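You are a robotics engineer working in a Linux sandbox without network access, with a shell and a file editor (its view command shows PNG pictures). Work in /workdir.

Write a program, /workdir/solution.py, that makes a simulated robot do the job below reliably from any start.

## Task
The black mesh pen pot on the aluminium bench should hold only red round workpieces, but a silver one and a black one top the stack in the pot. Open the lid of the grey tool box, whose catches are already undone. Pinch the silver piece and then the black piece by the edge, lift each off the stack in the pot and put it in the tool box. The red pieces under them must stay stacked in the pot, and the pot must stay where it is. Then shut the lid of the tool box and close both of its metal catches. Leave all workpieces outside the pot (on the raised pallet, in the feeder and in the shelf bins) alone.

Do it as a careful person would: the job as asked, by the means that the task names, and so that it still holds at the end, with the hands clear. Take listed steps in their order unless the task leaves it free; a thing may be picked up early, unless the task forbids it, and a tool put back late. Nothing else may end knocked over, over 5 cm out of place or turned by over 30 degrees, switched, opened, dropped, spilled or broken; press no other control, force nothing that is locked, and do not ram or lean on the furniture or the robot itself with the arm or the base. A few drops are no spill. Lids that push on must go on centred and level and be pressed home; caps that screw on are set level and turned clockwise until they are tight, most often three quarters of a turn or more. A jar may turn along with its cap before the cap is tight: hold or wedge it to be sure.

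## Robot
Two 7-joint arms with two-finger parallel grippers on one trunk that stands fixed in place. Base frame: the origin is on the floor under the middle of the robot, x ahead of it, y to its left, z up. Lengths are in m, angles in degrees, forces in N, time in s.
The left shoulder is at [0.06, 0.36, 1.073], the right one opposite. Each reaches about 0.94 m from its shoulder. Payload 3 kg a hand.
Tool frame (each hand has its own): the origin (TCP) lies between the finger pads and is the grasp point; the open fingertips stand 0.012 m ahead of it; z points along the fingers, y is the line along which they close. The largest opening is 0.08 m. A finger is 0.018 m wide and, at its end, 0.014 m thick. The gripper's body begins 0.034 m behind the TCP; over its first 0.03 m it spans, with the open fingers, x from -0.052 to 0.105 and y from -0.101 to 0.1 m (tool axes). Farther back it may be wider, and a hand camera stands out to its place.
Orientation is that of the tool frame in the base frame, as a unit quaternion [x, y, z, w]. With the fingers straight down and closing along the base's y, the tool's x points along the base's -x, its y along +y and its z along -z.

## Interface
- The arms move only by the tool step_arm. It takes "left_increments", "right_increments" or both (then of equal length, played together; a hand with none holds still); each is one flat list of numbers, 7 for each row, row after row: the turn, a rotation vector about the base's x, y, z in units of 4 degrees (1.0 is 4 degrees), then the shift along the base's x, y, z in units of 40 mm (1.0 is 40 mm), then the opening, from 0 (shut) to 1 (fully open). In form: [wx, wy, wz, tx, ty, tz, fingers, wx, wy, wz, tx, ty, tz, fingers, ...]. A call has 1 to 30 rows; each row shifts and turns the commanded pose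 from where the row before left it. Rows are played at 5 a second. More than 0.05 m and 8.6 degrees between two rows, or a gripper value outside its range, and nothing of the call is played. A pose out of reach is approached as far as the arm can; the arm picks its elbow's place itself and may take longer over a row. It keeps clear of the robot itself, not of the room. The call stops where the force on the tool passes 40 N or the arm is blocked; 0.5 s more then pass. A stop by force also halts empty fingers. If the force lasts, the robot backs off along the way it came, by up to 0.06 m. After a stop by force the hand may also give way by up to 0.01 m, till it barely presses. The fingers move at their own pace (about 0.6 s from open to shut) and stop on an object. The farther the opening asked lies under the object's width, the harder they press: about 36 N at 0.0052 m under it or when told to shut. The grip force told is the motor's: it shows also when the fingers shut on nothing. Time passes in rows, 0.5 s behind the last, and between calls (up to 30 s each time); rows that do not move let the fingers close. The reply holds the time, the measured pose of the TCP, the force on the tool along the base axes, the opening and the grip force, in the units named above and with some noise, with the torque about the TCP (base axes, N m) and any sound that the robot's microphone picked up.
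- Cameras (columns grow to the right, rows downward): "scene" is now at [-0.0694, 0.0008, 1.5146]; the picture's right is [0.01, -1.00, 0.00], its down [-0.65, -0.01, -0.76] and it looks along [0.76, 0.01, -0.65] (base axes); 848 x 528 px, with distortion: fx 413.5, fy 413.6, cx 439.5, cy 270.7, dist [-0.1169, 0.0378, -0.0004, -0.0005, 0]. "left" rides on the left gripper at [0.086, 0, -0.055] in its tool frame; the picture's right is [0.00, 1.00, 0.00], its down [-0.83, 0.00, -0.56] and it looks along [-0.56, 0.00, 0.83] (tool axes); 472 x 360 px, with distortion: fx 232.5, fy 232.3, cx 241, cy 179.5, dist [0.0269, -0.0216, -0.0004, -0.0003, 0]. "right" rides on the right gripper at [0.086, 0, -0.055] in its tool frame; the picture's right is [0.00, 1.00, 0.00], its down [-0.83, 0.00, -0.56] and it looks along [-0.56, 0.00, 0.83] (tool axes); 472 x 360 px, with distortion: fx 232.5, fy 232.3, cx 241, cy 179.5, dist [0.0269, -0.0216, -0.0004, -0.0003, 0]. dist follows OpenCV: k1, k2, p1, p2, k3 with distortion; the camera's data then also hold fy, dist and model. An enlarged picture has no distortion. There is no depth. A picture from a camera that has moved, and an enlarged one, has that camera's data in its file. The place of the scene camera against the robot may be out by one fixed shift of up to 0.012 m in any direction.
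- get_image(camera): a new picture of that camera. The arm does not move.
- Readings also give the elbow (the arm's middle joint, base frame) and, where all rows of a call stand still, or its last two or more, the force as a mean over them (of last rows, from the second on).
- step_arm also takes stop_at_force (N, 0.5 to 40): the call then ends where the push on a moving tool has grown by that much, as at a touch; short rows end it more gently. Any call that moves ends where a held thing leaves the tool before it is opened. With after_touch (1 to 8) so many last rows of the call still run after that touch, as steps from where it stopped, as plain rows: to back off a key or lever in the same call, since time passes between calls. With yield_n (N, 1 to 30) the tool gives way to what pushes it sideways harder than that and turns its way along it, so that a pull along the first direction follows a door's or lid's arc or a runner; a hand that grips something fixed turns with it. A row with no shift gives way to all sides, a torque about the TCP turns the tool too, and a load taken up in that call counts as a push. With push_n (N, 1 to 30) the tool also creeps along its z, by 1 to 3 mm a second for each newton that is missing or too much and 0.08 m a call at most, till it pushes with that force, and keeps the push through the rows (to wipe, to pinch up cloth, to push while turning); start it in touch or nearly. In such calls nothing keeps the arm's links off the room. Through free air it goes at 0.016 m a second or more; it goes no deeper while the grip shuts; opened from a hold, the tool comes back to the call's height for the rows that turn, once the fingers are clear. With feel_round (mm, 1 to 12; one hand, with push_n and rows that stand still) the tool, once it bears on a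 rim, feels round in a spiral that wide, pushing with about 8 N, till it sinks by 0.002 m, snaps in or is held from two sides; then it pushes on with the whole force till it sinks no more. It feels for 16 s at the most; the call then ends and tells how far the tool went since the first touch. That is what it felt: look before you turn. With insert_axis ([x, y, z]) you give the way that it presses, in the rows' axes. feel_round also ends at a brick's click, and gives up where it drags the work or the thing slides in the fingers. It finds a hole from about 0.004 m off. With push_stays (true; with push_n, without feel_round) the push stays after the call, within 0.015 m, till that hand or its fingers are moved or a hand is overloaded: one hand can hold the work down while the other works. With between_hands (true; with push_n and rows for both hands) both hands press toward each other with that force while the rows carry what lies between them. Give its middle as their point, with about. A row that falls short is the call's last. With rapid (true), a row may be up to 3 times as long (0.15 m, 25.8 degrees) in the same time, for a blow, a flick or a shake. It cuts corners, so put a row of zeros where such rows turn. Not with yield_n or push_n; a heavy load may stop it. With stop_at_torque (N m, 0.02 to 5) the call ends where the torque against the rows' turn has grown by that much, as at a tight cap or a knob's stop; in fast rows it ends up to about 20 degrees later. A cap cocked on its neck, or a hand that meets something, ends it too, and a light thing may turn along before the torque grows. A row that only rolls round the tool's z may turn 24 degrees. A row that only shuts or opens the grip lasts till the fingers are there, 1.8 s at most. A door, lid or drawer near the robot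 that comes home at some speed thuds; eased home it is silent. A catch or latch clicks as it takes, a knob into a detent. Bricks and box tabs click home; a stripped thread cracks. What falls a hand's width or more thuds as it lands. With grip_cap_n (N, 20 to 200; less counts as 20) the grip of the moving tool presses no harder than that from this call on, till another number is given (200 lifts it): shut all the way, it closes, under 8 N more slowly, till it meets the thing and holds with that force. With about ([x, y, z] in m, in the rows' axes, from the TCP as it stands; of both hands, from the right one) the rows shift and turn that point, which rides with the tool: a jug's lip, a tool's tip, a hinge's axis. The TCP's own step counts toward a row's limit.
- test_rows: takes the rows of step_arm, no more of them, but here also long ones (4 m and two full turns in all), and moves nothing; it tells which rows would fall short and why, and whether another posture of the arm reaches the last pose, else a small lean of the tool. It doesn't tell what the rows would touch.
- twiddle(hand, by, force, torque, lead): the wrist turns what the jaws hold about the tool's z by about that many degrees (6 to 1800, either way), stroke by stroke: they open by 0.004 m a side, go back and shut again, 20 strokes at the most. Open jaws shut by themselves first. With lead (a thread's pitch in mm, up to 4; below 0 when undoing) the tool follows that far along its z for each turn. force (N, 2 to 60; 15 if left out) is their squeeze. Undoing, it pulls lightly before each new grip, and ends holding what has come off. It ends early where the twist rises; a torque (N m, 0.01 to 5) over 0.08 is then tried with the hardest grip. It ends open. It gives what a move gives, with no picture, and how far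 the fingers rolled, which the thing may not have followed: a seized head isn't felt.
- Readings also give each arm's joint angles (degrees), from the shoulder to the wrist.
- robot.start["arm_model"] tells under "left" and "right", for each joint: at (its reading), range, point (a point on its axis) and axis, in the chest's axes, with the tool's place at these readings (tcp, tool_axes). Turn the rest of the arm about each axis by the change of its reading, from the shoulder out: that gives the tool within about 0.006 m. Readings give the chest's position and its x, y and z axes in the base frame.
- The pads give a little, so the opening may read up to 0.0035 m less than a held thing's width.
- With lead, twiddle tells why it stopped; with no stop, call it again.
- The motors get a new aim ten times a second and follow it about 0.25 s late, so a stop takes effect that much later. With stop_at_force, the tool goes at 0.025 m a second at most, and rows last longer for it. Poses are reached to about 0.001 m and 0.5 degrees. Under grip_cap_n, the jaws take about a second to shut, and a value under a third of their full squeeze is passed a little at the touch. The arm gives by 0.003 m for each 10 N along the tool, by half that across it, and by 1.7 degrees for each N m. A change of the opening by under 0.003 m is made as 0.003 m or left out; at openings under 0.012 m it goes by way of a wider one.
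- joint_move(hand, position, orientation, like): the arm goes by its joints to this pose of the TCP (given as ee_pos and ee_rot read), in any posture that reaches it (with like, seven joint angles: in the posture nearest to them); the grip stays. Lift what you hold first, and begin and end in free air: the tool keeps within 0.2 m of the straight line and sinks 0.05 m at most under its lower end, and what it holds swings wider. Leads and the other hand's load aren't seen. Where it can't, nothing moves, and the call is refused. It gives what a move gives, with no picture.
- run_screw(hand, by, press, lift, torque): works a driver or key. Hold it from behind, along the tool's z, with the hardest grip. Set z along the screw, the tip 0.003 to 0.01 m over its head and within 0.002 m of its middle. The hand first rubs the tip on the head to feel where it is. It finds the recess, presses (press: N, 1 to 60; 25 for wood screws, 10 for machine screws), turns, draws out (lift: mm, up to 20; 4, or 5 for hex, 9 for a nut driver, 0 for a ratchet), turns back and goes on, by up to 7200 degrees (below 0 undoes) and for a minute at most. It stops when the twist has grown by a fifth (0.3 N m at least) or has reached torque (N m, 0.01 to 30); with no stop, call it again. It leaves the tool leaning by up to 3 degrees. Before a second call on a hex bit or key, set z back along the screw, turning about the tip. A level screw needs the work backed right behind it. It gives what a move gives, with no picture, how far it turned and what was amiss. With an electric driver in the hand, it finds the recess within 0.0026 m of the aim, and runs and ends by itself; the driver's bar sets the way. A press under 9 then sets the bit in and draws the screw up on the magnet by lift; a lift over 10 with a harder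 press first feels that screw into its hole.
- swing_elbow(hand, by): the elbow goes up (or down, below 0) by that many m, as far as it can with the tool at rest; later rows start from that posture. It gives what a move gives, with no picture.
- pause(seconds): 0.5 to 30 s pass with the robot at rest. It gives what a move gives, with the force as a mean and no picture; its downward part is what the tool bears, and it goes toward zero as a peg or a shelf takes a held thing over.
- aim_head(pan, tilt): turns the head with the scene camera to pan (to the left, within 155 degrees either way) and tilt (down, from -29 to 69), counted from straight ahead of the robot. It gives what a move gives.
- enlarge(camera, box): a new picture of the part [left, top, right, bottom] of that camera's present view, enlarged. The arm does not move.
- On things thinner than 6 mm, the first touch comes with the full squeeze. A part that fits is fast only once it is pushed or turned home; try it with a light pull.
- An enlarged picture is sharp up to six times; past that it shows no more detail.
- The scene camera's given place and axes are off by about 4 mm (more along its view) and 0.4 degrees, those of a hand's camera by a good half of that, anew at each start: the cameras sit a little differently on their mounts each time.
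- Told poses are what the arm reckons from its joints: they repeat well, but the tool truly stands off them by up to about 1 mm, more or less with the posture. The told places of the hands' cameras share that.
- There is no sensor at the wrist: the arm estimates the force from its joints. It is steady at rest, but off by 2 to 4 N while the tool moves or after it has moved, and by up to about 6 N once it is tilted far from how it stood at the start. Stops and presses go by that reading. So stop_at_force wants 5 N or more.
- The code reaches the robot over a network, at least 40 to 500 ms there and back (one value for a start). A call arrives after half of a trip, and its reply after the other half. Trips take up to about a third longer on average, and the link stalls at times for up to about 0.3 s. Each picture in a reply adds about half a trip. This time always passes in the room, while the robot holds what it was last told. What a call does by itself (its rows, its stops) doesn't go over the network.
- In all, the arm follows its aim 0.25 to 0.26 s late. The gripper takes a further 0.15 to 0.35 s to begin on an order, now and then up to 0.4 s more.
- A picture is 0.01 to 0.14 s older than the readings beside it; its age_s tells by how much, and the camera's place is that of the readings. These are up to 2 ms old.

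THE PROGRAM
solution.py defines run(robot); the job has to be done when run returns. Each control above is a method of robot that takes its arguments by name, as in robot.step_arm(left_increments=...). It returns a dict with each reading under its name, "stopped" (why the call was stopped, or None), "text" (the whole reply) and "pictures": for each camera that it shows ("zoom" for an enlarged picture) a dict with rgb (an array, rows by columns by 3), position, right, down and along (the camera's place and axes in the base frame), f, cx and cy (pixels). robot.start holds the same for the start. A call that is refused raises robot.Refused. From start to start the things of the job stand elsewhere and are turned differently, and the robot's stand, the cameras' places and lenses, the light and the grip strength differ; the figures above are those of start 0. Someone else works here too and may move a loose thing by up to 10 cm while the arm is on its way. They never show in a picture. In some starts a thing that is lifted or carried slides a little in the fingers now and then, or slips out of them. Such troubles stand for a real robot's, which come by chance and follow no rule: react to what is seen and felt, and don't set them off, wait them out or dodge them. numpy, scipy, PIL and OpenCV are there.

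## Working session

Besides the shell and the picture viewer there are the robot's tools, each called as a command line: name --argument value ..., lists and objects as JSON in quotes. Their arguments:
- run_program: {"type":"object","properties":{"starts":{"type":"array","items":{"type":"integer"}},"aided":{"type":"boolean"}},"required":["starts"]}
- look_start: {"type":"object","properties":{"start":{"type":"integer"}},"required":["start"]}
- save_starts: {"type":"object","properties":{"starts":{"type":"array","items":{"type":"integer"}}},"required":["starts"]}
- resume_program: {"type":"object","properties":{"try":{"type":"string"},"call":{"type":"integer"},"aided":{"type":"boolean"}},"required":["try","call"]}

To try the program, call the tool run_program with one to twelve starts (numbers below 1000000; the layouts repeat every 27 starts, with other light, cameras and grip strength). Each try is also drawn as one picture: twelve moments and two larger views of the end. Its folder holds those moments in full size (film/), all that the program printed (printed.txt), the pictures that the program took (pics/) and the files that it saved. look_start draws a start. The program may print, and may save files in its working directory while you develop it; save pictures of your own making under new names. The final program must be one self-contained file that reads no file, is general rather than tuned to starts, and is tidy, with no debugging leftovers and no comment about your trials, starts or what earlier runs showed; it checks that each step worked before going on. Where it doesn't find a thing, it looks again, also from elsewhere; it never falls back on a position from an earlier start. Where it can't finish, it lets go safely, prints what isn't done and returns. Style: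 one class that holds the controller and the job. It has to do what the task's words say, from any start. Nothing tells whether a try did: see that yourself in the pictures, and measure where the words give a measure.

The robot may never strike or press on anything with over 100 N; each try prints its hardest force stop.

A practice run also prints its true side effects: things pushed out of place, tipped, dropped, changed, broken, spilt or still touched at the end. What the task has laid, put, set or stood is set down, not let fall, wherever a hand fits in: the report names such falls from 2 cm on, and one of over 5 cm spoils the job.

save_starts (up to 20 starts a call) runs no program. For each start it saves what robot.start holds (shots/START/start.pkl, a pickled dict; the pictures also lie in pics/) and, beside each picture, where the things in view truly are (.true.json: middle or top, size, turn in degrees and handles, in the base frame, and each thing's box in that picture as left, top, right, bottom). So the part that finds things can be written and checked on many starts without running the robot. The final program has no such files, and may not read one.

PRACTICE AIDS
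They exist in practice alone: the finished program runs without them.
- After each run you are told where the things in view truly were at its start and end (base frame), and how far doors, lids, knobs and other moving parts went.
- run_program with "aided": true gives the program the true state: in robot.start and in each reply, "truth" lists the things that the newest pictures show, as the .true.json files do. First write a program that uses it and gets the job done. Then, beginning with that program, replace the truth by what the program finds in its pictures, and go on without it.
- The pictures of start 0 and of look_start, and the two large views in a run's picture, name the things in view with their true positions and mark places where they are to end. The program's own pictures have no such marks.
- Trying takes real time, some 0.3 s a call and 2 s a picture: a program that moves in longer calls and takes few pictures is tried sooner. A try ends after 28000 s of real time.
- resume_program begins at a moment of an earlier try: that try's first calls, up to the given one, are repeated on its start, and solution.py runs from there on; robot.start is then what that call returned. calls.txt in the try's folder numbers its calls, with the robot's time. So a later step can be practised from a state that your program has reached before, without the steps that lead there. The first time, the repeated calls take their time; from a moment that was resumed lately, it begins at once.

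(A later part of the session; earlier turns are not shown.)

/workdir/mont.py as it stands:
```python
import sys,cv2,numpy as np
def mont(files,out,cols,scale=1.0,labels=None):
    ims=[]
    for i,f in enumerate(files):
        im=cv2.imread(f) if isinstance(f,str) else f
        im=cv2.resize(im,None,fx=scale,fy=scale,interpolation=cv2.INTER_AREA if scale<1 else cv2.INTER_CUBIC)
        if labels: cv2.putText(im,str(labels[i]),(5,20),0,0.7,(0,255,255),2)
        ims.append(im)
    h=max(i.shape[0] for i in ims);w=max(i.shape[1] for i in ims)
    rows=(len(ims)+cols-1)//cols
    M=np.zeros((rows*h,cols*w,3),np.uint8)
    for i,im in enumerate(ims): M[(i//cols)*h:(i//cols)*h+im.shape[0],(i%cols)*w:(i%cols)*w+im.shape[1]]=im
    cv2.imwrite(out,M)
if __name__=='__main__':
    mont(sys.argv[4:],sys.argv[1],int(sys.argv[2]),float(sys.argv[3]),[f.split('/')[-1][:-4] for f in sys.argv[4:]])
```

View /workdir/v/m1.png

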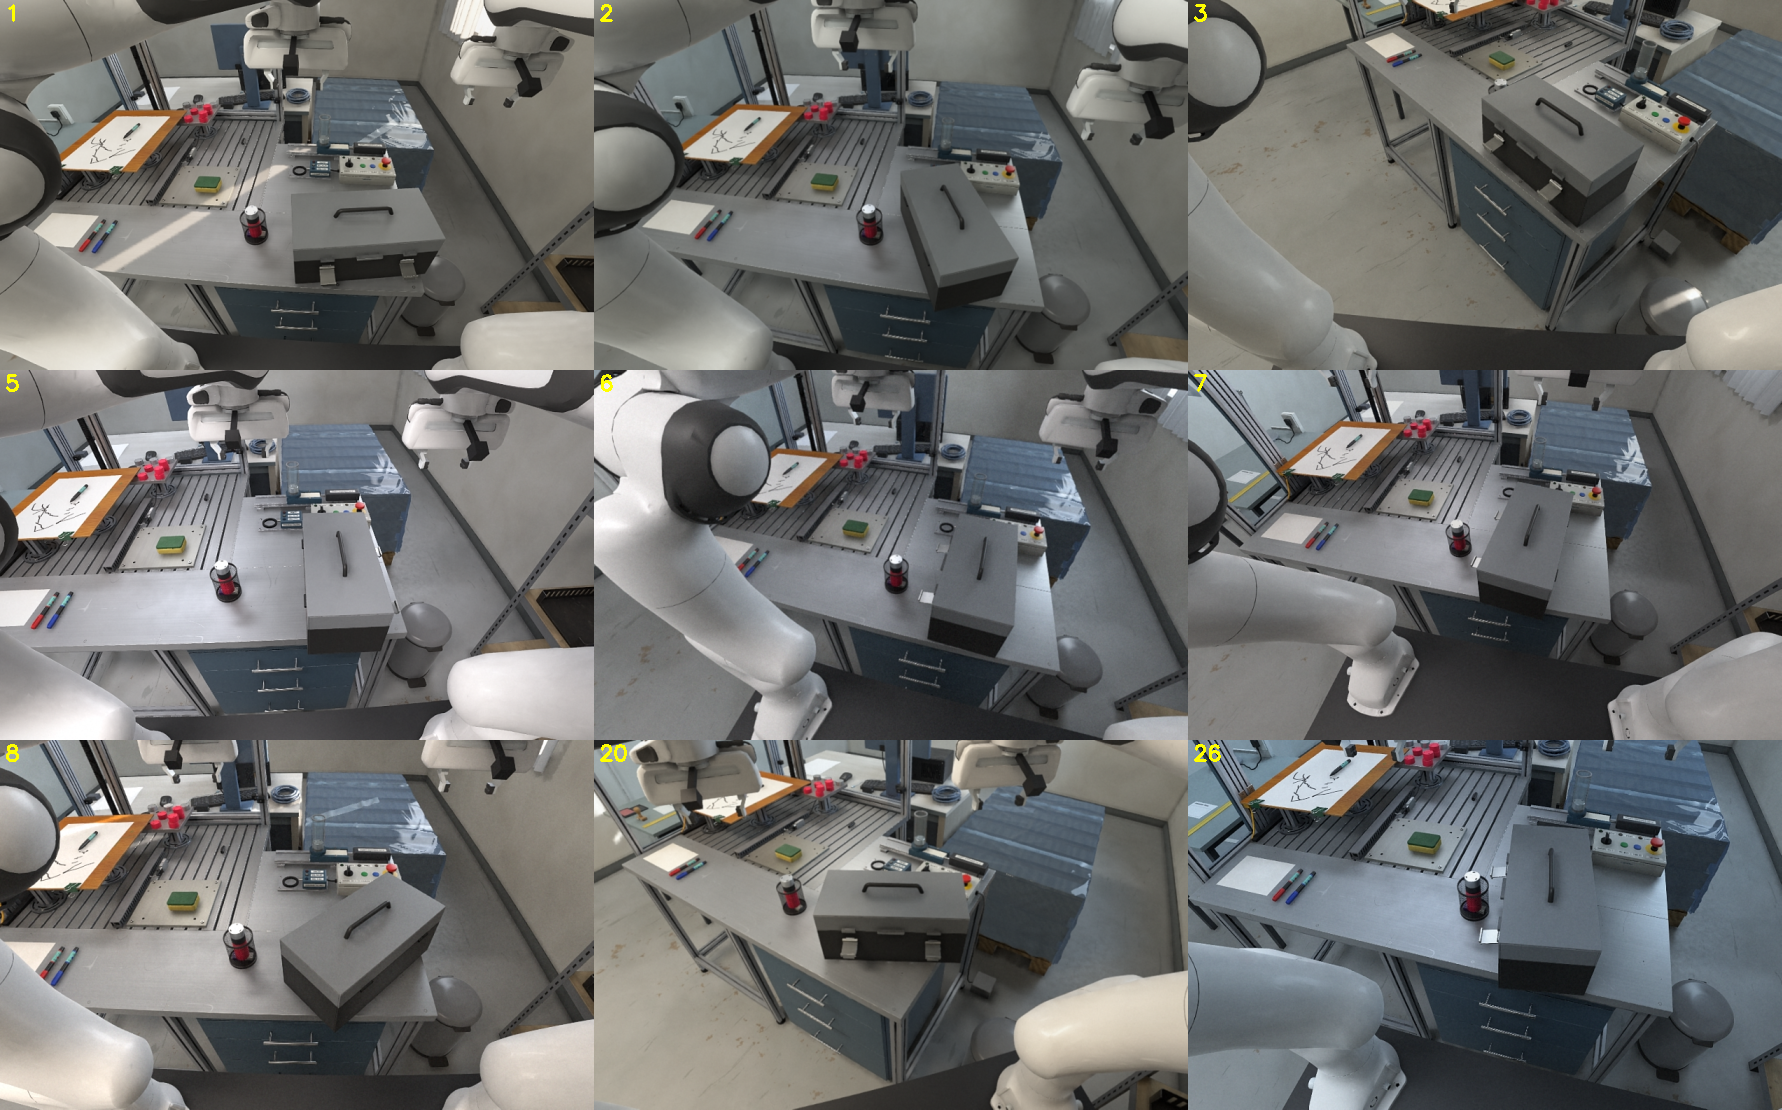

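```bash
cd /workdir; cat > solution.py <<'E'
import numpy as np
def run(robot):
    r=robot.enlarge(camera='scene',box=[400,250,660,420])
    print(r.keys()); print({k:(v if k!='rgb' else v.shape) for k,v in r['pictures']['zoom'].items()})
    robot.enlarge(camera='scene',box=[430,350,510,420])
    robot.enlarge(camera='scene',box=[490,345,570,405])
    robot.enlarge(camera='scene',box=[330,280,400,360])
    r=robot.get_image(camera='scene')
    print(r['text'])
    r=robot.step_arm(left_increments=[0,0,0,0,1,0,1]*5)
    print(r['text']); print(r['pictures'].keys())
    r=robot.test_rows(left_increments=[0,0,0,0,0,-2,1, 0,0,0,20,0,0,1])
    print(r['text']); print(r.keys())
    r=robot.aim_head(pan=0,tilt=50)
    print(r['text']); print(r['pictures'].keys())
    r=robot.enlarge(camera='left',box=[100,100,200,200])
    print(r['text']); print({k:(v if k!='rgb' else v.shape) for k,v in r['pictures']['zoom'].items()})
    r=robot.enlarge(camera='left',box=[0,0,472,360])
    print(r['text']); print({k:(v if k!='rgb' else v.shape) for k,v in r['pictures']['zoom'].items()})
E
```

```text
(no output)
```

run_program --starts '[1]' --aided true

```text
start 1: the program ran to its end; ended at 8 s after 10 calls; force stops 0; side effects: none; picture: runs/003_start1/film.png
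truly, at the start (base frame, m): tool box lid middle [0.432, -0.124, 0.946], turned to -0.0 degrees (shut 0.0, open 105.0); round workpiece middle [0.48, 0.21, 0.897], turned -90.0 degrees; tool box middle [0.43, -0.125, 0.841], turned 7.0 degrees; round workpiece middle [0.48, 0.21, 0.874], turned -90.0 degrees; tool box left catch middle [0.289, -0.03, 0.861], turned to 100.0 degrees (shut 0.0, open 100.0); tool box right catch middle [0.317, -0.252, 0.861], turned to 100.0 degrees (shut 0.0, open 100.0); round workpiece middle [0.48, 0.21, 0.852], turned -90.0 degrees
truly, at the end (base frame, m): tool box lid middle [0.432, -0.124, 0.946], turned to -0.0 degrees (shut 0.0, open 105.0); round workpiece middle [0.48, 0.21, 0.897], turned -90.0 degrees; tool box middle [0.43, -0.125, 0.841], turned 7.0 degrees; round workpiece middle [0.48, 0.21, 0.874], turned -90.0 degrees; tool box left catch middle [0.289, -0.03, 0.861], turned to 100.0 degrees (shut 0.0, open 100.0); tool box right catch middle [0.317, -0.252, 0.861], turned to 100.0 degrees (shut 0.0, open 100.0); round workpiece middle [0.48, 0.21, 0.852], turned -90.0 degrees
truly, parts that move: tool box lid turns from 0 (shut) to 105 (open) degrees: -0 at the start, -0 to -0 on the way, -0 at the end; tool box left catch turns from 0 (shut) to 100 (open) degrees: 100 at the start, 100 to 100 on the way, 100 at the end; tool box right catch turns from 0 (shut) to 100 (open) degrees: 100 at the start, 100 to 100 on the way, 100 at the end
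0403, -0.7321]), 'along': array([ 0.7308,  0.0434, -0.6812]), 'f': 1119.4, 'cx': 140.6, 'cy': 62.9, 'age_s': 0.09, 'rgb': (527, 848, 3)}
taken
time_s: 4.9
left_ee_pos: [0.4815, 0.2578, 1.3024]
left_ee_rot: [0.0, 1.0, 0.0, -0.001]
left_force: [2.1, 2.4, -0.3]
left_wrist_torque: [-0.28, -0.25, 0.02]
left_width: 0.0799
left_grasp_force: 0.0
left_joint angles: [21.0, -20.1, -5.7, 105.7, -2.0, 94.4, 15.5]
left_elbow: [0.0332, 0.3788, 1.398]
right_ee_pos: [0.4917, -0.3641, 1.2817]
right_ee_rot: [-0.001, 1.0, 0.0, -0.001]
right_force: [0.8, 0.4, 0.6]
right_wrist_torque: [-0.27, 0.1, 0.04]
right_width: 0.0799
right_grasp_force: 0.0
right_joint angles: [4.1, -21.3, -3.6, 110.0, -1.3, 91.4, 0.7]
right_elbow: [0.0219, -0.368, 1.3971]
left joints allow a turn about the tool's z of: [280.0, -110.0]
chest position: [0.0, 0.0001, 1.0729]
chest axes: [[1.0, 0.0, 0.0], [0.0, 1.0, 0.0], [0.0, 0.0, 1.0]]
head pan, tilt: [3.4, 42.9]
dict_keys([])
left hand would fall short: row 2 (row 2: the arm is stretched; short by 0.517 m and 0.0 degrees; no clear posture reaches the last pose from here)
dict_keys(['stopped', 'text', 'left hand would fall short', 'truth', 'pictures'])
time_s: 6.6
left_ee_pos: [0.4816, 0.2568, 1.3022]
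left_ee_rot: [0.0, 1.0, 0.0, -0.001]
left_force: [2.0, 2.3, -0.5]
left_wrist_torque: [-0.33, -0.13, 0.0]
left_width: 0.0799
left_grasp_force: 0.0
left_joint angles: [21.0, -20.1, -5.6, 105.7, -1.9, 94.4, 15.6]
left_elbow: [0.0332, 0.3788, 1.398]
right_ee_pos: [0.4916, -0.3644, 1.2817]
right_ee_rot: [0.0, 1.0, 0.0, -0.001]
right_force: [0.8, 0.2, 0.7]
right_wrist_torque: [-0.25, 0.11, 0.04]
right_width: 0.0799
right_grasp_force: 0.0
right_joint angles: [4.1, -21.4, -3.7, 110.0, -1.4, 91.4, 0.6]
right_elbow: [0.0219, -0.368, 1.3971]
chest position: [0.0, 0.0001, 1.0729]
chest axes: [[1.0, 0.0, 0.0], [0.0, 1.0, 0.0], [0.0, 0.0, 1.0]]
head pan, tilt: [0.1, 50.0]
dict_keys([])
3.58 times; it has an f, cx and cy of its own
{'position': array([0.3962, 0.2568, 1.3564]), 'right': array([-0.002 ,  1.    ,  0.0013]), 'down': array([0.8276, 0.0009, 0.5613]), 'along': array([ 0.5613,  0.0021, -0.8276]), 'f': 832.1, 'cx': 559.4, 'cy': 283.7, 'age_s': 0.099, 'rgb': (357, 472, 3)}
0.97 times; it has an f, cx and cy of its own
{'position': array([0.3962, 0.2568, 1.3564]), 'right': array([-0.002 ,  1.    ,  0.0013]), 'down': array([0.8276, 0.0009, 0.5613]), 'along': array([ 0.5613,  0.0021, -0.8276]), 'f': 226.4, 'cx': 239.4, 'cy': 177.6, 'age_s': 0.081, 'rgb': (357, 472, 3)}
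```

```bash
cd /workdir; ls runs/003_start1 runs/003_start1/*/; cat runs/003_start1/calls.txt; python3 mont.py v/m.png 2 1.0 $(ls runs/003_start1/pics/*zoom*.png | head -4)
```

```text
runs/003_start1:
calls.txt
film
film.png
pics
printed.txt
solution.py

runs/003_start1/film/:
00_0s.png
01_0s.png
02_2s.png
03_2s.png
04_2s.png
05_2s.png
06_7s.png
07_7s.png
08_7s.png
09_7s.png
10_8s.png
11_8s.png

runs/003_start1/pics/:
000_left.json
000_left.png
000_right.json
000_right.png
000_scene.json
000_scene.png
001_zoom.json
001_zoom.png
002_zoom.json
002_zoom.png
003_zoom.json
003_zoom.png
004_zoom.json
004_zoom.png
005_scene.json
005_scene.png
009_zoom.json
009_zoom.png
010_zoom.json
010_zoom.png
1 0.2 s enlarge
2 0.7 s enlarge
3 1.2 s enlarge
4 1.6 s enlarge
5 2.1 s get_image
6 4.9 s step_arm
7 5.2 s test_rows
8 6.6 s aim_head
9 6.9 s enlarge
10 7.3 s enlarge
```

View /workdir/v/m.png

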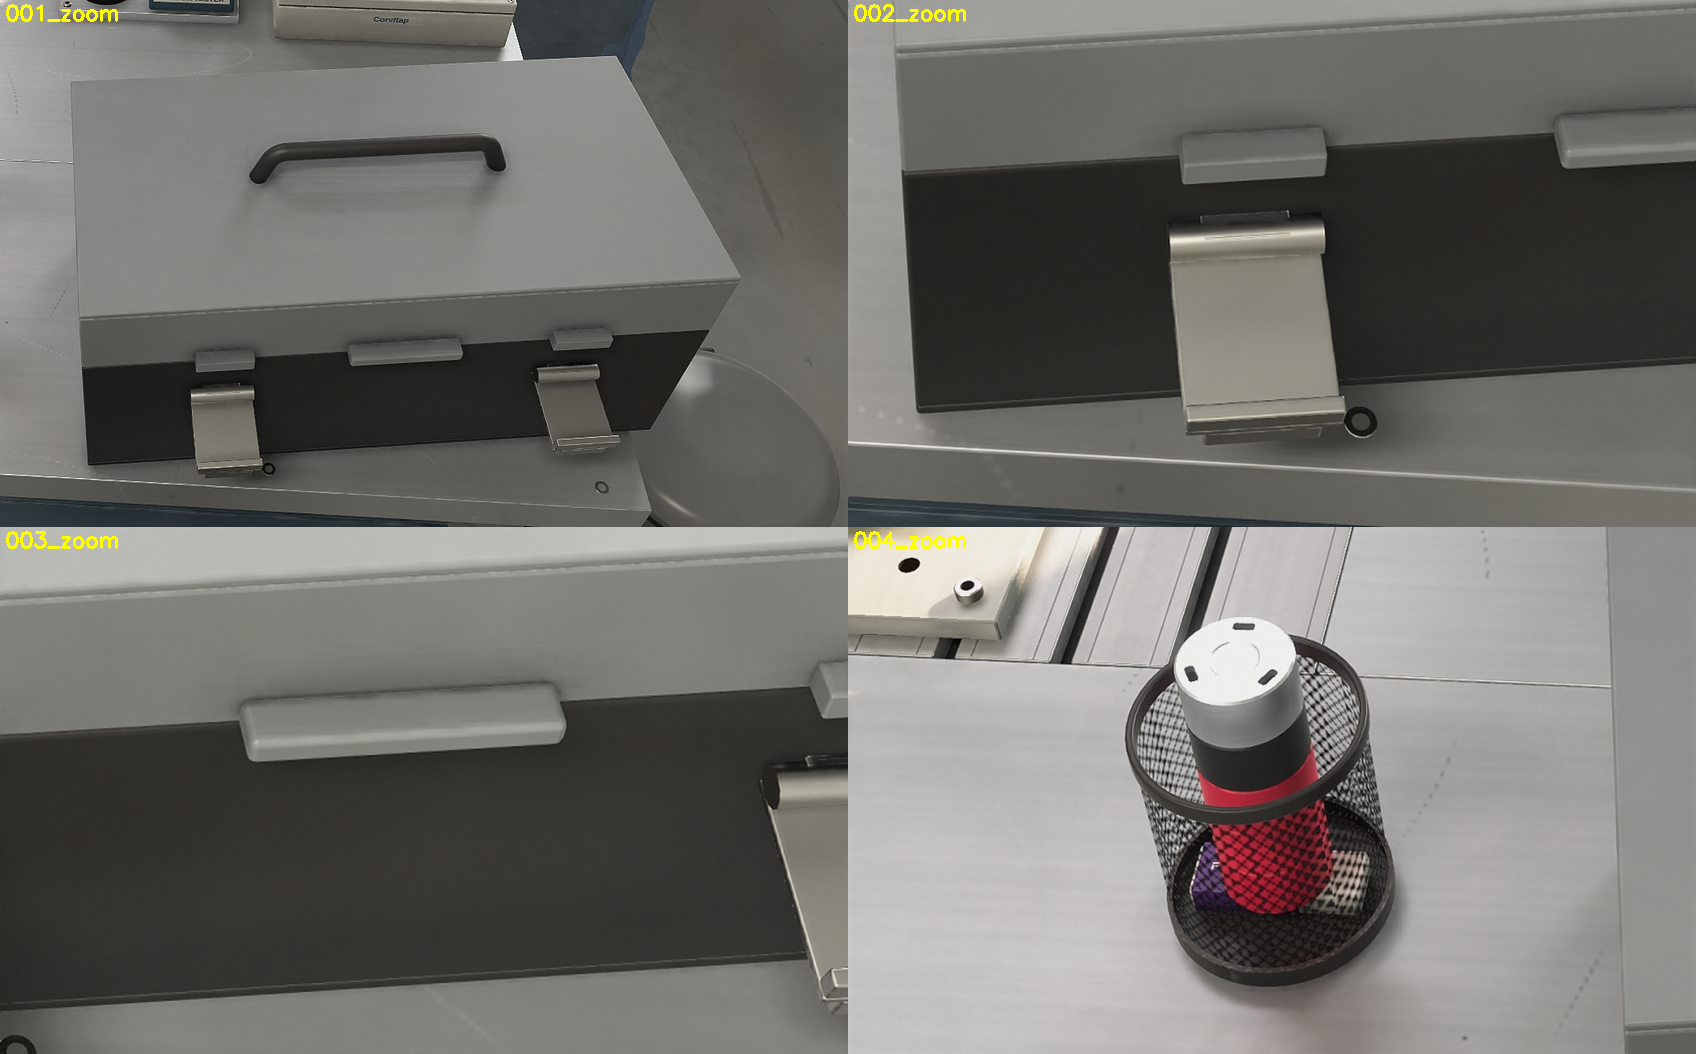

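```bash
cd /workdir; cat > devbase.py <<'E'
import numpy as np, pickle
from scipy.spatial.transform import Rotation as Rot
def unit(v):
    v=np.asarray(v,float); return v/np.linalg.norm(v)
def frame(z,x):
    z=unit(z); x=unit(np.asarray(x,float)-z*np.dot(x,z)); return np.column_stack([x,np.cross(z,x),z])
class D:
    def __init__(s,robot):
        s.r=robot; s.st=robot.start; s.g={h:min(1,robot.start[h+'_width']/0.08) for h in('left','right')}
    def pose(s,h): return np.array(s.st[h+'_ee_pos']),Rot.from_quat(s.st[h+'_ee_rot']).as_matrix()
    def rows(s,h,way,g=None,step=0.03,turn=6):
        p,R=s.pose(h); out=[]
        if g is not None: s.g[h]=g
        for q,Q in way:
            if Q is None: Q=R
            w=Rot.from_matrix(Q@R.T).as_rotvec(degrees=True); d=np.asarray(q)-p
            n=max(1,int(np.ceil(max(np.linalg.norm(d)/step,np.linalg.norm(w)/turn))))
            out+=[[*(w/n/4),*(d/n/0.04),s.g[h]]]*n; p,R=np.asarray(q),Q
        return out
    def go(s,h,way,g=None,step=0.03,turn=6,tag='',**k):
        rows=s.rows(h,way,g,step,turn)
        for i in range(0,len(rows),30):
            s.st=s.r.step_arm(**{h+'_increments':[float(x) for r in rows[i:i+30] for x in r]},**k)
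            if s.st['stopped']: break
        p,R=s.pose(h); Q=way[-1][1]
        print(tag,h,'t',s.st['time_s'],'err mm',np.round((p-way[-1][0])*1e3,1),'deg',None if Q is None else round(np.degrees(Rot.from_matrix(Q@R.T).magnitude()),1),'F',s.st[h+'_force'],'w',s.st[h+'_width'],s.st[h+'_grasp_force'],'stop',s.st['stopped'],{k:v for k,v in s.st.items() if 'sound' in k or 'hear' in k})
        return s.st
    def grip(s,h,g,**k):
        s.g[h]=g; s.st=s.r.step_arm(**{h+'_increments':[0,0,0,0,0,0,g]},**k); print('grip',s.st[h+'_width'],s.st[h+'_grasp_force'],s.st[h+'_force'])
    def truth(s,r=None):
        r=r or s.r.get_image(camera='scene'); T=r['truth']
        T=T['things'] if isinstance(T,dict) else T
        return {t['name']:t for t in T}
    def boxframe(s,T):
        b=T['tool box']; a=np.array(T['tool box lid']['axis']); 
        if 'tool box left catch' in T and 'tool box right catch' in T: a=np.array(T['tool box left catch']['pivot'])-T['tool box right catch']['pivot']
        v=unit(a); s.B=np.column_stack([np.cross(v,[0,0,1]),v,[0,0,1]]); s.c=np.array([*b['centre'][:2],0])
    def P(s,u,v,z): return s.c+s.B@np.array([u,v,z])
    def look(s,h,eye,at,down):
        a=unit(np.asarray(at)-eye); C=frame(a,np.cross(down,a))
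        M=np.column_stack([[0,1,0],[-0.829,0,-0.559],[-0.559,0,0.829]])
        R=Rot.from_matrix(C@M.T).as_matrix(); return np.asarray(eye)-R@np.array([0.086,0,-0.055]),R
E
cat > job.py <<'E'
def run(robot):
    d=D(robot); T=d.truth(robot.start); d.boxframe(T); print(robot.start['truth'])
    h='left'
    for eye,at,down in [(d.P(-0.13,0.33,1.10),d.P(-0.11,0.1,0.89),[1,0,0]),(d.P(-0.14,0.27,1.02),d.P(-0.11,0.1,0.89),[1,0,0]),(d.P(-0.13,0.1,1.12),d.P(-0.11,0.1,0.89),[1,0,0]),(d.P(-0.2,0.05,1.05),d.P(-0.1,0.05,0.91),[1,0,0])]:
        p,R=d.look(h,eye,at,down); print(p,R[:,2])
        d.go(h,[(p,R)])
        robot.enlarge(camera=h,box=[0,0,472,360])
        robot.enlarge(camera=h,box=[161,120,321,240])
    robot.aim_head(pan=0,tilt=45)
    robot.get_image(camera='scene')
    robot.enlarge(camera='scene',box=[300,150,560,330])
E
cat devbase.py job.py > solution.py
```

```text
(no output)
```

run_program --starts '[1]' --aided true

```text
start 1: the program ran to its end; ended at 15 s after 15 calls; force stops 0; side effects: none; picture: runs/004_start1/film.png
truly, at the start (base frame, m): tool box lid middle [0.432, -0.124, 0.946], turned to -0.0 degrees (shut 0.0, open 105.0); round workpiece middle [0.48, 0.21, 0.897], turned -90.0 degrees; tool box middle [0.43, -0.125, 0.841], turned 7.0 degrees; round workpiece middle [0.48, 0.21, 0.874], turned -90.0 degrees; tool box left catch middle [0.289, -0.03, 0.861], turned to 100.0 degrees (shut 0.0, open 100.0); tool box right catch middle [0.317, -0.252, 0.861], turned to 100.0 degrees (shut 0.0, open 100.0); round workpiece middle [0.48, 0.21, 0.852], turned -90.0 degrees
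truly, at the end (base frame, m): tool box lid middle [0.435, -0.14, 0.946], turned to -0.0 degrees (shut 0.0, open 105.0); round workpiece middle [0.48, 0.21, 0.897], turned -90.0 degrees; tool box middle [0.433, -0.14, 0.841], turned 9.0 degrees; round workpiece middle [0.48, 0.21, 0.874], turned -90.0 degrees; tool box left catch middle [0.29, -0.049, 0.861], turned to 100.0 degrees (shut 0.0, open 100.0); tool box right catch middle [0.324, -0.27, 0.861], turned to 100.0 degrees (shut 0.0, open 100.0); round workpiece middle [0.48, 0.21, 0.852], turned -90.0 degrees; round workpiece middle [0.48, 0.21, 0.829], turned -90.0 degrees; pen pot middle [0.48, 0.21, 0.829], turned -90.0 degrees; round workpiece middle [0.48, 0.21, 0.807], turned -90.0 degrees; eraser middle [0.48, 0.21, 0.79], turned -90.0 degrees
truly, parts that move: tool box lid turns from 0 (shut) to 105 (open) degrees: -0 at the start, -0 to -0 on the way, -0 at the end; tool box left catch turns from 0 (shut) to 100 (open) degrees: 100 at the start, 100 to 100 on the way, 100 at the end; tool box right catch turns from 0 (shut) to 100 (open) degrees: 100 at the start, 100 to 100 on the way, 100 at the end
[{'name': 'tool box lid', 'centre': [0.432, -0.124, 0.946], 'handles': [[0.326, -0.138, 0.91]], 'moves': 'turns', 'axis': [-0.13, 0.99, 0.0], 'pivot': [0.535, -0.111, 0.904], 'now': -0.0, 'shut_open': [0.0, 105.0]}, {'name': 'round workpiece', 'centre': [0.48, 0.21, 0.897], 'size': [0.04, 0.04, 0.022], 'yaw': -90.0, 'tilt': 0, 'foot_top_z': [0.885, 0.908]}, {'name': 'tool box', 'centre': [0.43, -0.125, 0.841], 'size': [0.208, 0.4, 0.123], 'yaw': 7.0, 'tilt': 0, 'foot_top_z': [0.78, 0.903]}, {'name': 'round workpiece', 'centre': [0.48, 0.21, 0.874], 'size': [0.04, 0.04, 0.022], 'yaw': -90.0, 'tilt':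 0, 'foot_top_z': [0.863, 0.885]}, {'name': 'tool box left catch', 'centre': [0.289, -0.03, 0.861], 'handles': [[0.274, -0.032, 0.852]], 'moves': 'turns', 'axis': [0.13, -0.99, 0.0], 'pivot': [0.316, -0.026, 0.872], 'now': 100.0, 'shut_open': [0.0, 100.0]}, {'name': 'tool box right catch', 'centre': [0.317, -0.252, 0.861], 'handles': [[0.302, -0.254, 0.852]], 'moves': 'turns', 'axis': [0.13, -0.99, 0.0], 'pivot': [0.344, -0.248, 0.872], 'now': 100.0, 'shut_open': [0.0, 100.0]}, {'name': 'round workpiece', 'centre': [0.48, 0.21, 0.852], 'size': [0.04, 0.04, 0.022], 'yaw': -90.0, 'tilt': 0, 'foot_top_z': [0.84, 0.863]}]
[0.31438249 0.12301762 1.04126705] [-0.42307384 -0.66334833 -0.61723377]
 left t 2.9 err mm [-0.3 -0.5  1.1] deg 0.3 F [2.9, 0.1, 3.7] w 0.0799 0.0 stop None {}
[0.31884648 0.06139082 0.96957334] [-0.34744876 -0.73640029 -0.58051181]
 left t 5.5 err mm [ 0.1  0.9 -0.4] deg 0.6 F [2.6, 1.6, 2.2] w 0.0799 0.0 stop None {}
[ 0.33696477 -0.04107592  1.03015558] [-0.48574752  0.00951076 -0.87404742]
 left t 9.1 err mm [ 0.3 -0.  -0.2] deg 0.3 F [2.2, -1.4, 1.9] w 0.0799 0.1 stop None {}
[ 0.31247111 -0.09568822  0.99706156] [ 0.02137157  0.08900671 -0.99580172]
 left t 12.0 err mm [ 0.2 -1.1  0.3] deg 0.1 F [1.8, 1.5, 1.0] w 0.0799 0.0 stop None {}
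```

```bash
cd /workdir; python3 mont.py v/m.png 4 1.0 $(ls runs/004_start1/pics/*zoom*.png | head -8)
```

```text
(no output)
```

View /workdir/v/m.png

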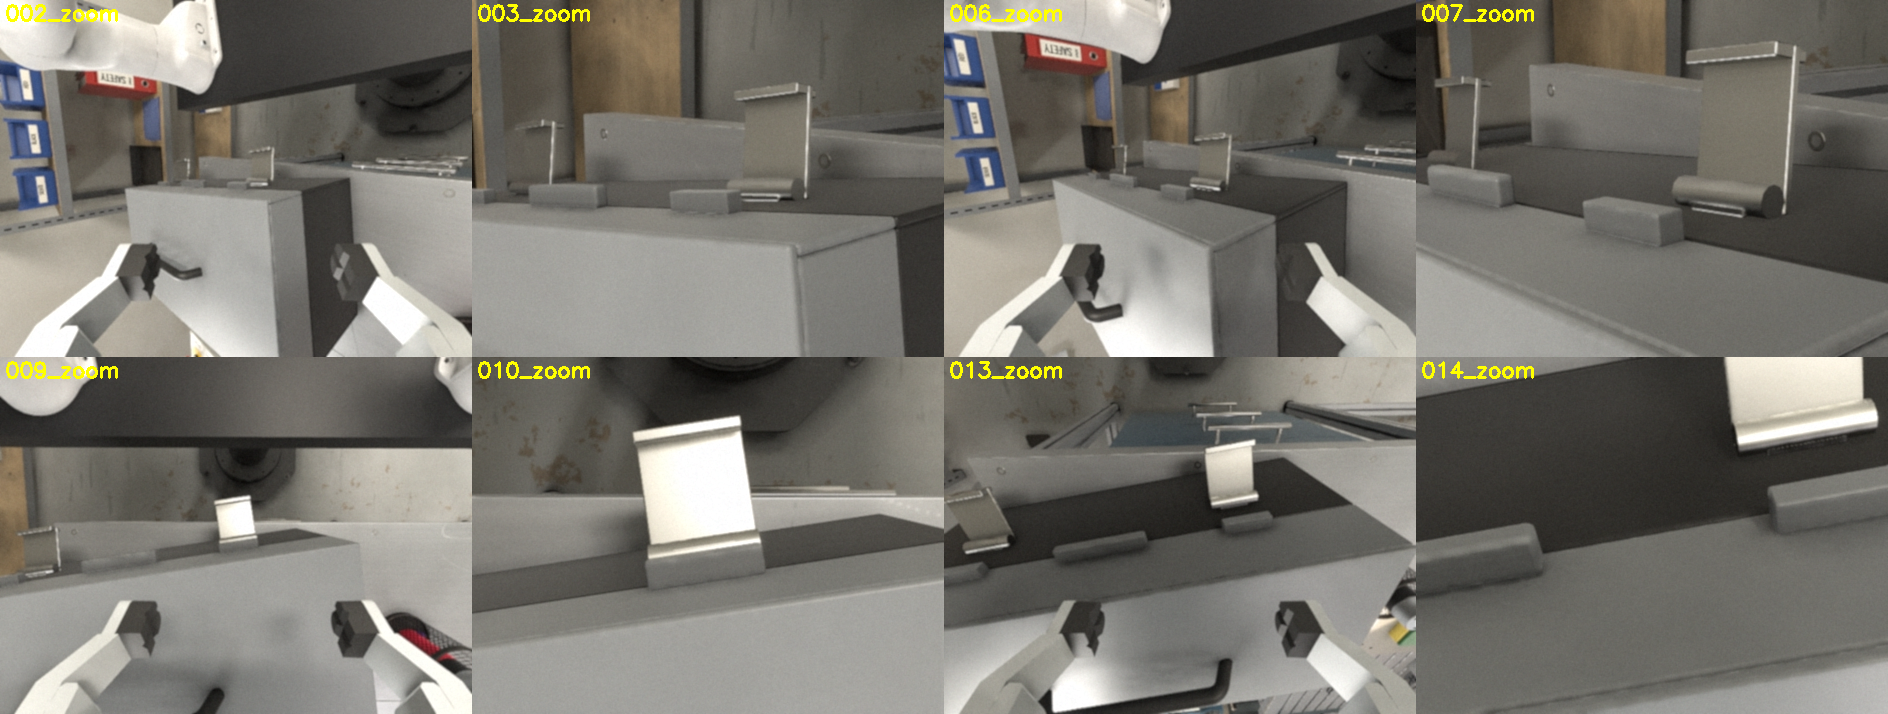

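View /workdir/runs/004_start1/film.png

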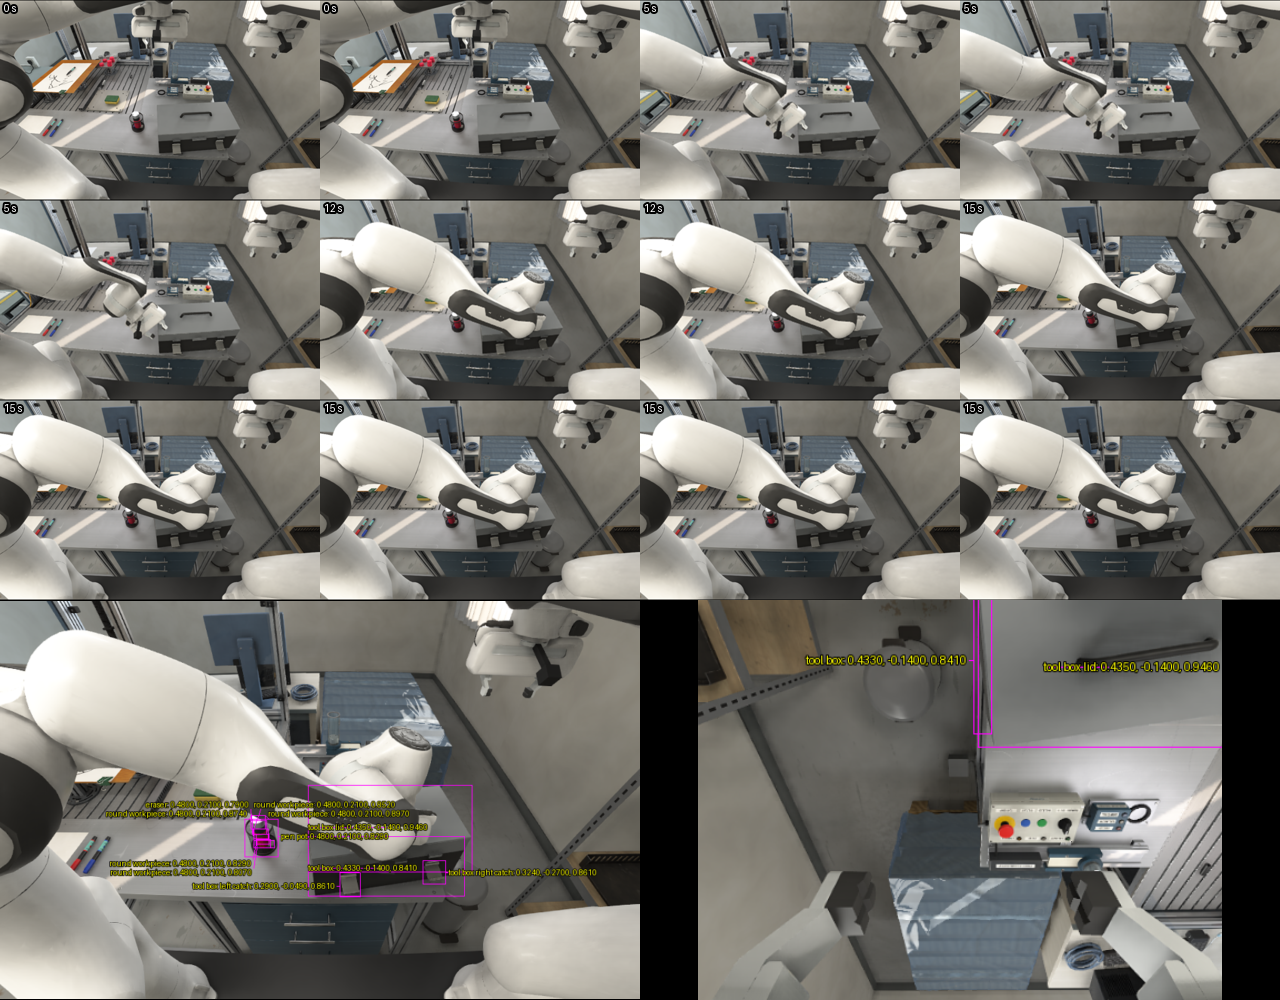

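```bash
cd /workdir; cat > meas.py <<'E'
import json,numpy as np,cv2
from scipy.optimize import least_squares
from scipy.spatial.transform import Rotation as Rot
def cam(f): 
    c=json.load(open(f)); return c
def proj(c,P,dR=np.zeros(3),dp=np.zeros(3)):
    M=np.array([c['right'],c['down'],c['along']]); X=Rot.from_rotvec(dR).apply((np.atleast_2d(P)-c['position']-dp)@M.T)
    return np.c_[c['f']*X[:,0]/X[:,2]+c['cx'],c['f']*X[:,1]/X[:,2]+c['cy']]
def ray(c,px,dR=np.zeros(3),dp=np.zeros(3)):
    M=np.array([c['right'],c['down'],c['along']]); d=Rot.from_rotvec(-dR).apply([(px[0]-c['cx'])/c['f'],(px[1]-c['cy'])/c['f'],1])@M
    return np.array(c['position'])+dp,d
if __name__=='__main__':
    yaw=np.arctan2(0.028,0.222); B=Rot.from_euler('z',yaw).as_matrix(); c0=np.array([0.43,-0.125,0])
    c=cam('runs/003_start1/pics/001_zoom.json')
    obs=np.array([(71,83),(616,57),(741,279),(78,317),(82,368),(709,330),(88,464),(651,429)],float)
    def pts(x):
        uf,ub,hv,zt=x[:4]
        return np.array([(ub,hv,zt),(ub,-hv,zt),(uf,-hv,zt),(uf,hv,zt),(uf,hv,.904),(uf,-hv,.904),(uf,hv,.78),(uf,-hv,.78)])@B.T+c0
    f=lambda x:np.r_[(proj(c,pts(x),x[4:7],x[7:10])-obs).ravel(),x[4:7]/0.007*.5,x[7:10]/0.008*.5,(x[2]-0.2)/0.0002,(x[0]+x[1]-0.005)/0.002]
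    r=least_squares(f,[-.095,.1,.2,.95,0,0,0,0,0,0]); print(np.round(r.x,4),np.round(r.fun,1))
    dR,dp=r.x[4:7],r.x[7:10]; uf,ub,_,zt=r.x[:4]
    def hit(c,px,ax,val):
        o,d=ray(c,px,dR,dp); o=(o-c0)@B; d=d@B; return np.round(o+d*(val-o[ax])/d[ax],4)
    print('feet',hit(c,(258,178),2,zt),hit(c,(496,164),2,zt))
    um=(uf+ub)/2
    print('bar',[hit(c,p,0,um) for p in[(283,151),(484,141),(380,138),(380,155)]])
    c=cam('runs/003_start1/pics/003_zoom.json')
    print('tab root',[hit(c,p,0,uf) for p in[(241,701-527),(556,682-527)]])
    c=cam('runs/003_start1/pics/002_zoom.json')
    print('keeper root',[hit(c,p,0,uf) for p in[(1180-848,134),(1324-848,126)]])
    # triangulate with hand picture
    def tri(l):
        A=np.zeros((3,3));b=np.zeros(3)
        for o,d in l:
            d=d/np.linalg.norm(d);Q=np.eye(3)-np.outer(d,d);A+=Q;b+=Q@o
        return np.round((np.linalg.solve(A,b)-c0)@B,4)
    h=cam('runs/004_start1/pics/003_zoom.json')
    print('lid corner',tri([ray(cam('runs/003_start1/pics/001_zoom.json'),(78,317),dR,dp),ray(h,(797-472,245))]))
    print('keeper outer top',tri([ray(c,(1180-848,152),dR,dp),ray(h,(714-472,194))]))
    print('keeper outer bot',tri([ray(c,(1183-848,183),dR,dp),ray(h,(733-472,193))]))
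    print('catch tip',tri([ray(c,(1187-848,432),dR,dp),ray(h,(810-472,86))]))
    print('catch hook',tri([ray(c,(1186-848,420),dR,dp),ray(h,(798-472,84))]))
    print('catch root',tri([ray(c,(1169-848,238),dR,dp),ray(h,(798-472,188))]))
    c=cam('runs/003_start1/pics/003_zoom.json')
    print('tab outer top',tri([ray(c,(251,738-527),dR,dp),ray(h,(589-472,187))]))
    print('tab outer bot',tri([ray(c,(253,761-527),dR,dp),ray(h,(605-472,187))]))
E
python3 meas.py; python3 mont.py v/m.png 2 2.0 runs/004_start1/pics/00[37]_zoom.png
```

```text
[-9.690e-02  1.019e-01  2.000e-01  9.579e-01 -3.000e-04  2.100e-03
 -2.000e-03  3.300e-03 -5.000e-03  4.200e-03] [ 0.1 -0.1  0.5 -0.2 -0.6 -0.   0.1  0.1 -0.4 -0.6  0.8 -0.1  0.5  0.9
 -1.   0.1 -0.   0.1 -0.1  0.2 -0.3  0.3  0.1 -0. ]
feet [0.0032 0.0792 0.9579] [ 0.0045 -0.0805  0.9579]
bar [array([0.0025, 0.0649, 0.9838]), array([ 0.0025, -0.0664,  0.9835]), array([0.0025, 0.0029, 0.9914]), array([2.500e-03, 6.000e-04, 9.751e-01])]
tab root [array([-0.0969,  0.034 ,  0.9121]), array([-0.0969, -0.0364,  0.9122])]
keeper root [array([-0.0969,  0.1297,  0.9139]), array([-0.0969,  0.0932,  0.9136])]
lid corner [-0.0938  0.2007  0.9515]
keeper outer top [-0.104   0.1306  0.9164]
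keeper outer bot [-0.1037  0.1291  0.9034]
catch tip [-0.1451  0.1312  0.8524]
catch hook [-0.1462  0.1318  0.8612]
catch root [-0.0999  0.1319  0.8677]
tab outer top [-0.1061  0.0337  0.9114]
tab outer bot [-0.1049  0.0315  0.9003]
```

View /workdir/v/m.png

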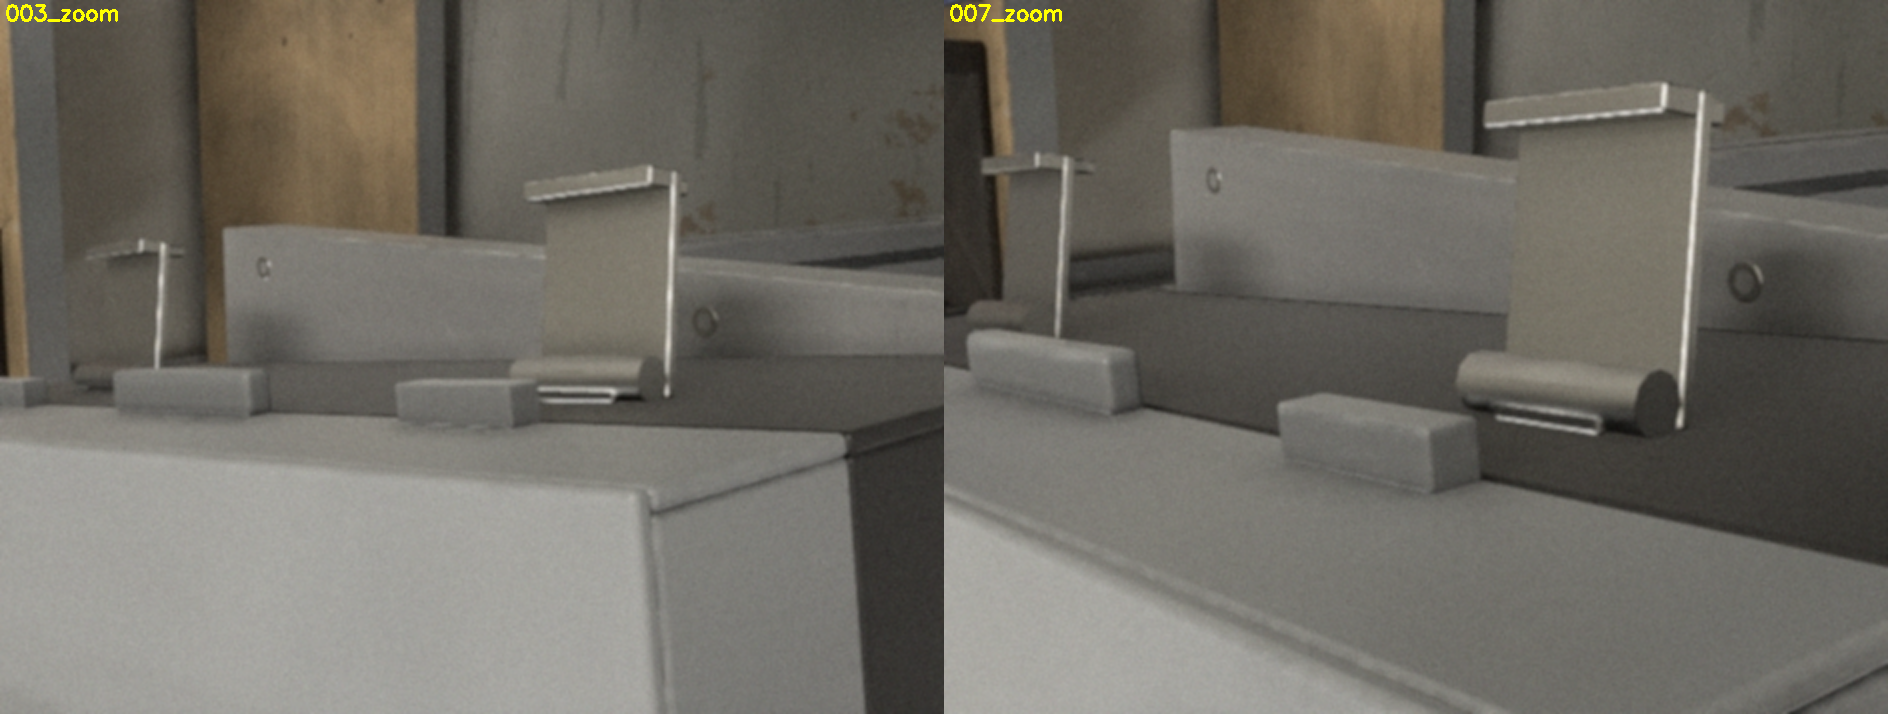

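```bash
cd /workdir; cat > job.py <<'E'
def rot2(p,th):  # lid point (u,z) rel. hinge, opened by th
    c,s=np.cos(np.radians(th)),np.sin(np.radians(th)); return np.array([c*p[0]+s*p[1],-s*p[0]+c*p[1]])
def run(robot):
    d=D(robot); T=d.truth(robot.start); d.boxframe(T); d.c=d.P(0.002,0,0)
    h='right'
    def tool(beta):
        b=np.radians(beta); return d.B@frame([np.sin(b),0,-np.cos(b)],[-np.cos(b),0,-np.sin(b)])
    C=np.array([-0.006,0,0.009])
    def at(th,beta,back=0):
        R=tool(beta); q=rot2((-0.104-0.1055,0.0055),th)
        return d.P(0.104+q[0],0,0.904+q[1])-R@(C+[0,0,back]),R
    def rep():
        T=d.truth(); print('   ',{k:(t.get('now'),t['centre'],t.get('yaw')) for k,t in T.items() if 'box' in k})
    d.go(h,[at(0,38,0.12)],g=1); d.go(h,[at(0,38,0.03)]); robot.enlarge(camera=h,box=[0,0,472,360])
    d.go(h,[at(0,38)],step=0.01); robot.enlarge(camera=h,box=[90,180,390,360])
    d.grip(h,0,grip_cap_n=25); rep()
    be=lambda th:38-th*0.4
    for a,b in[(0,5),(5,20),(20,40),(40,60),(60,75),(75,90),(90,103)]:
        d.go(h,[at(t,be(t)) for t in np.linspace(a,b,6)[1:]],tag=b); r=robot.pause(seconds=0.5); print('    F box',np.round(np.array(r[h+'_force'])@d.B,1)); rep()
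    robot.enlarge(camera=h,box=[90,180,390,360])
    d.grip(h,1); d.go(h,[at(103,be(103),0.08)]); rep()
    robot.enlarge(camera=h,box=[0,0,472,360])
    d.go(h,[(np.array([0.4,-0.4,1.25]),None)])
    robot.enlarge(camera='scene',box=[200,100,560,340]);rep()
E
cat devbase.py job.py > solution.py
```

```text
(no output)
```

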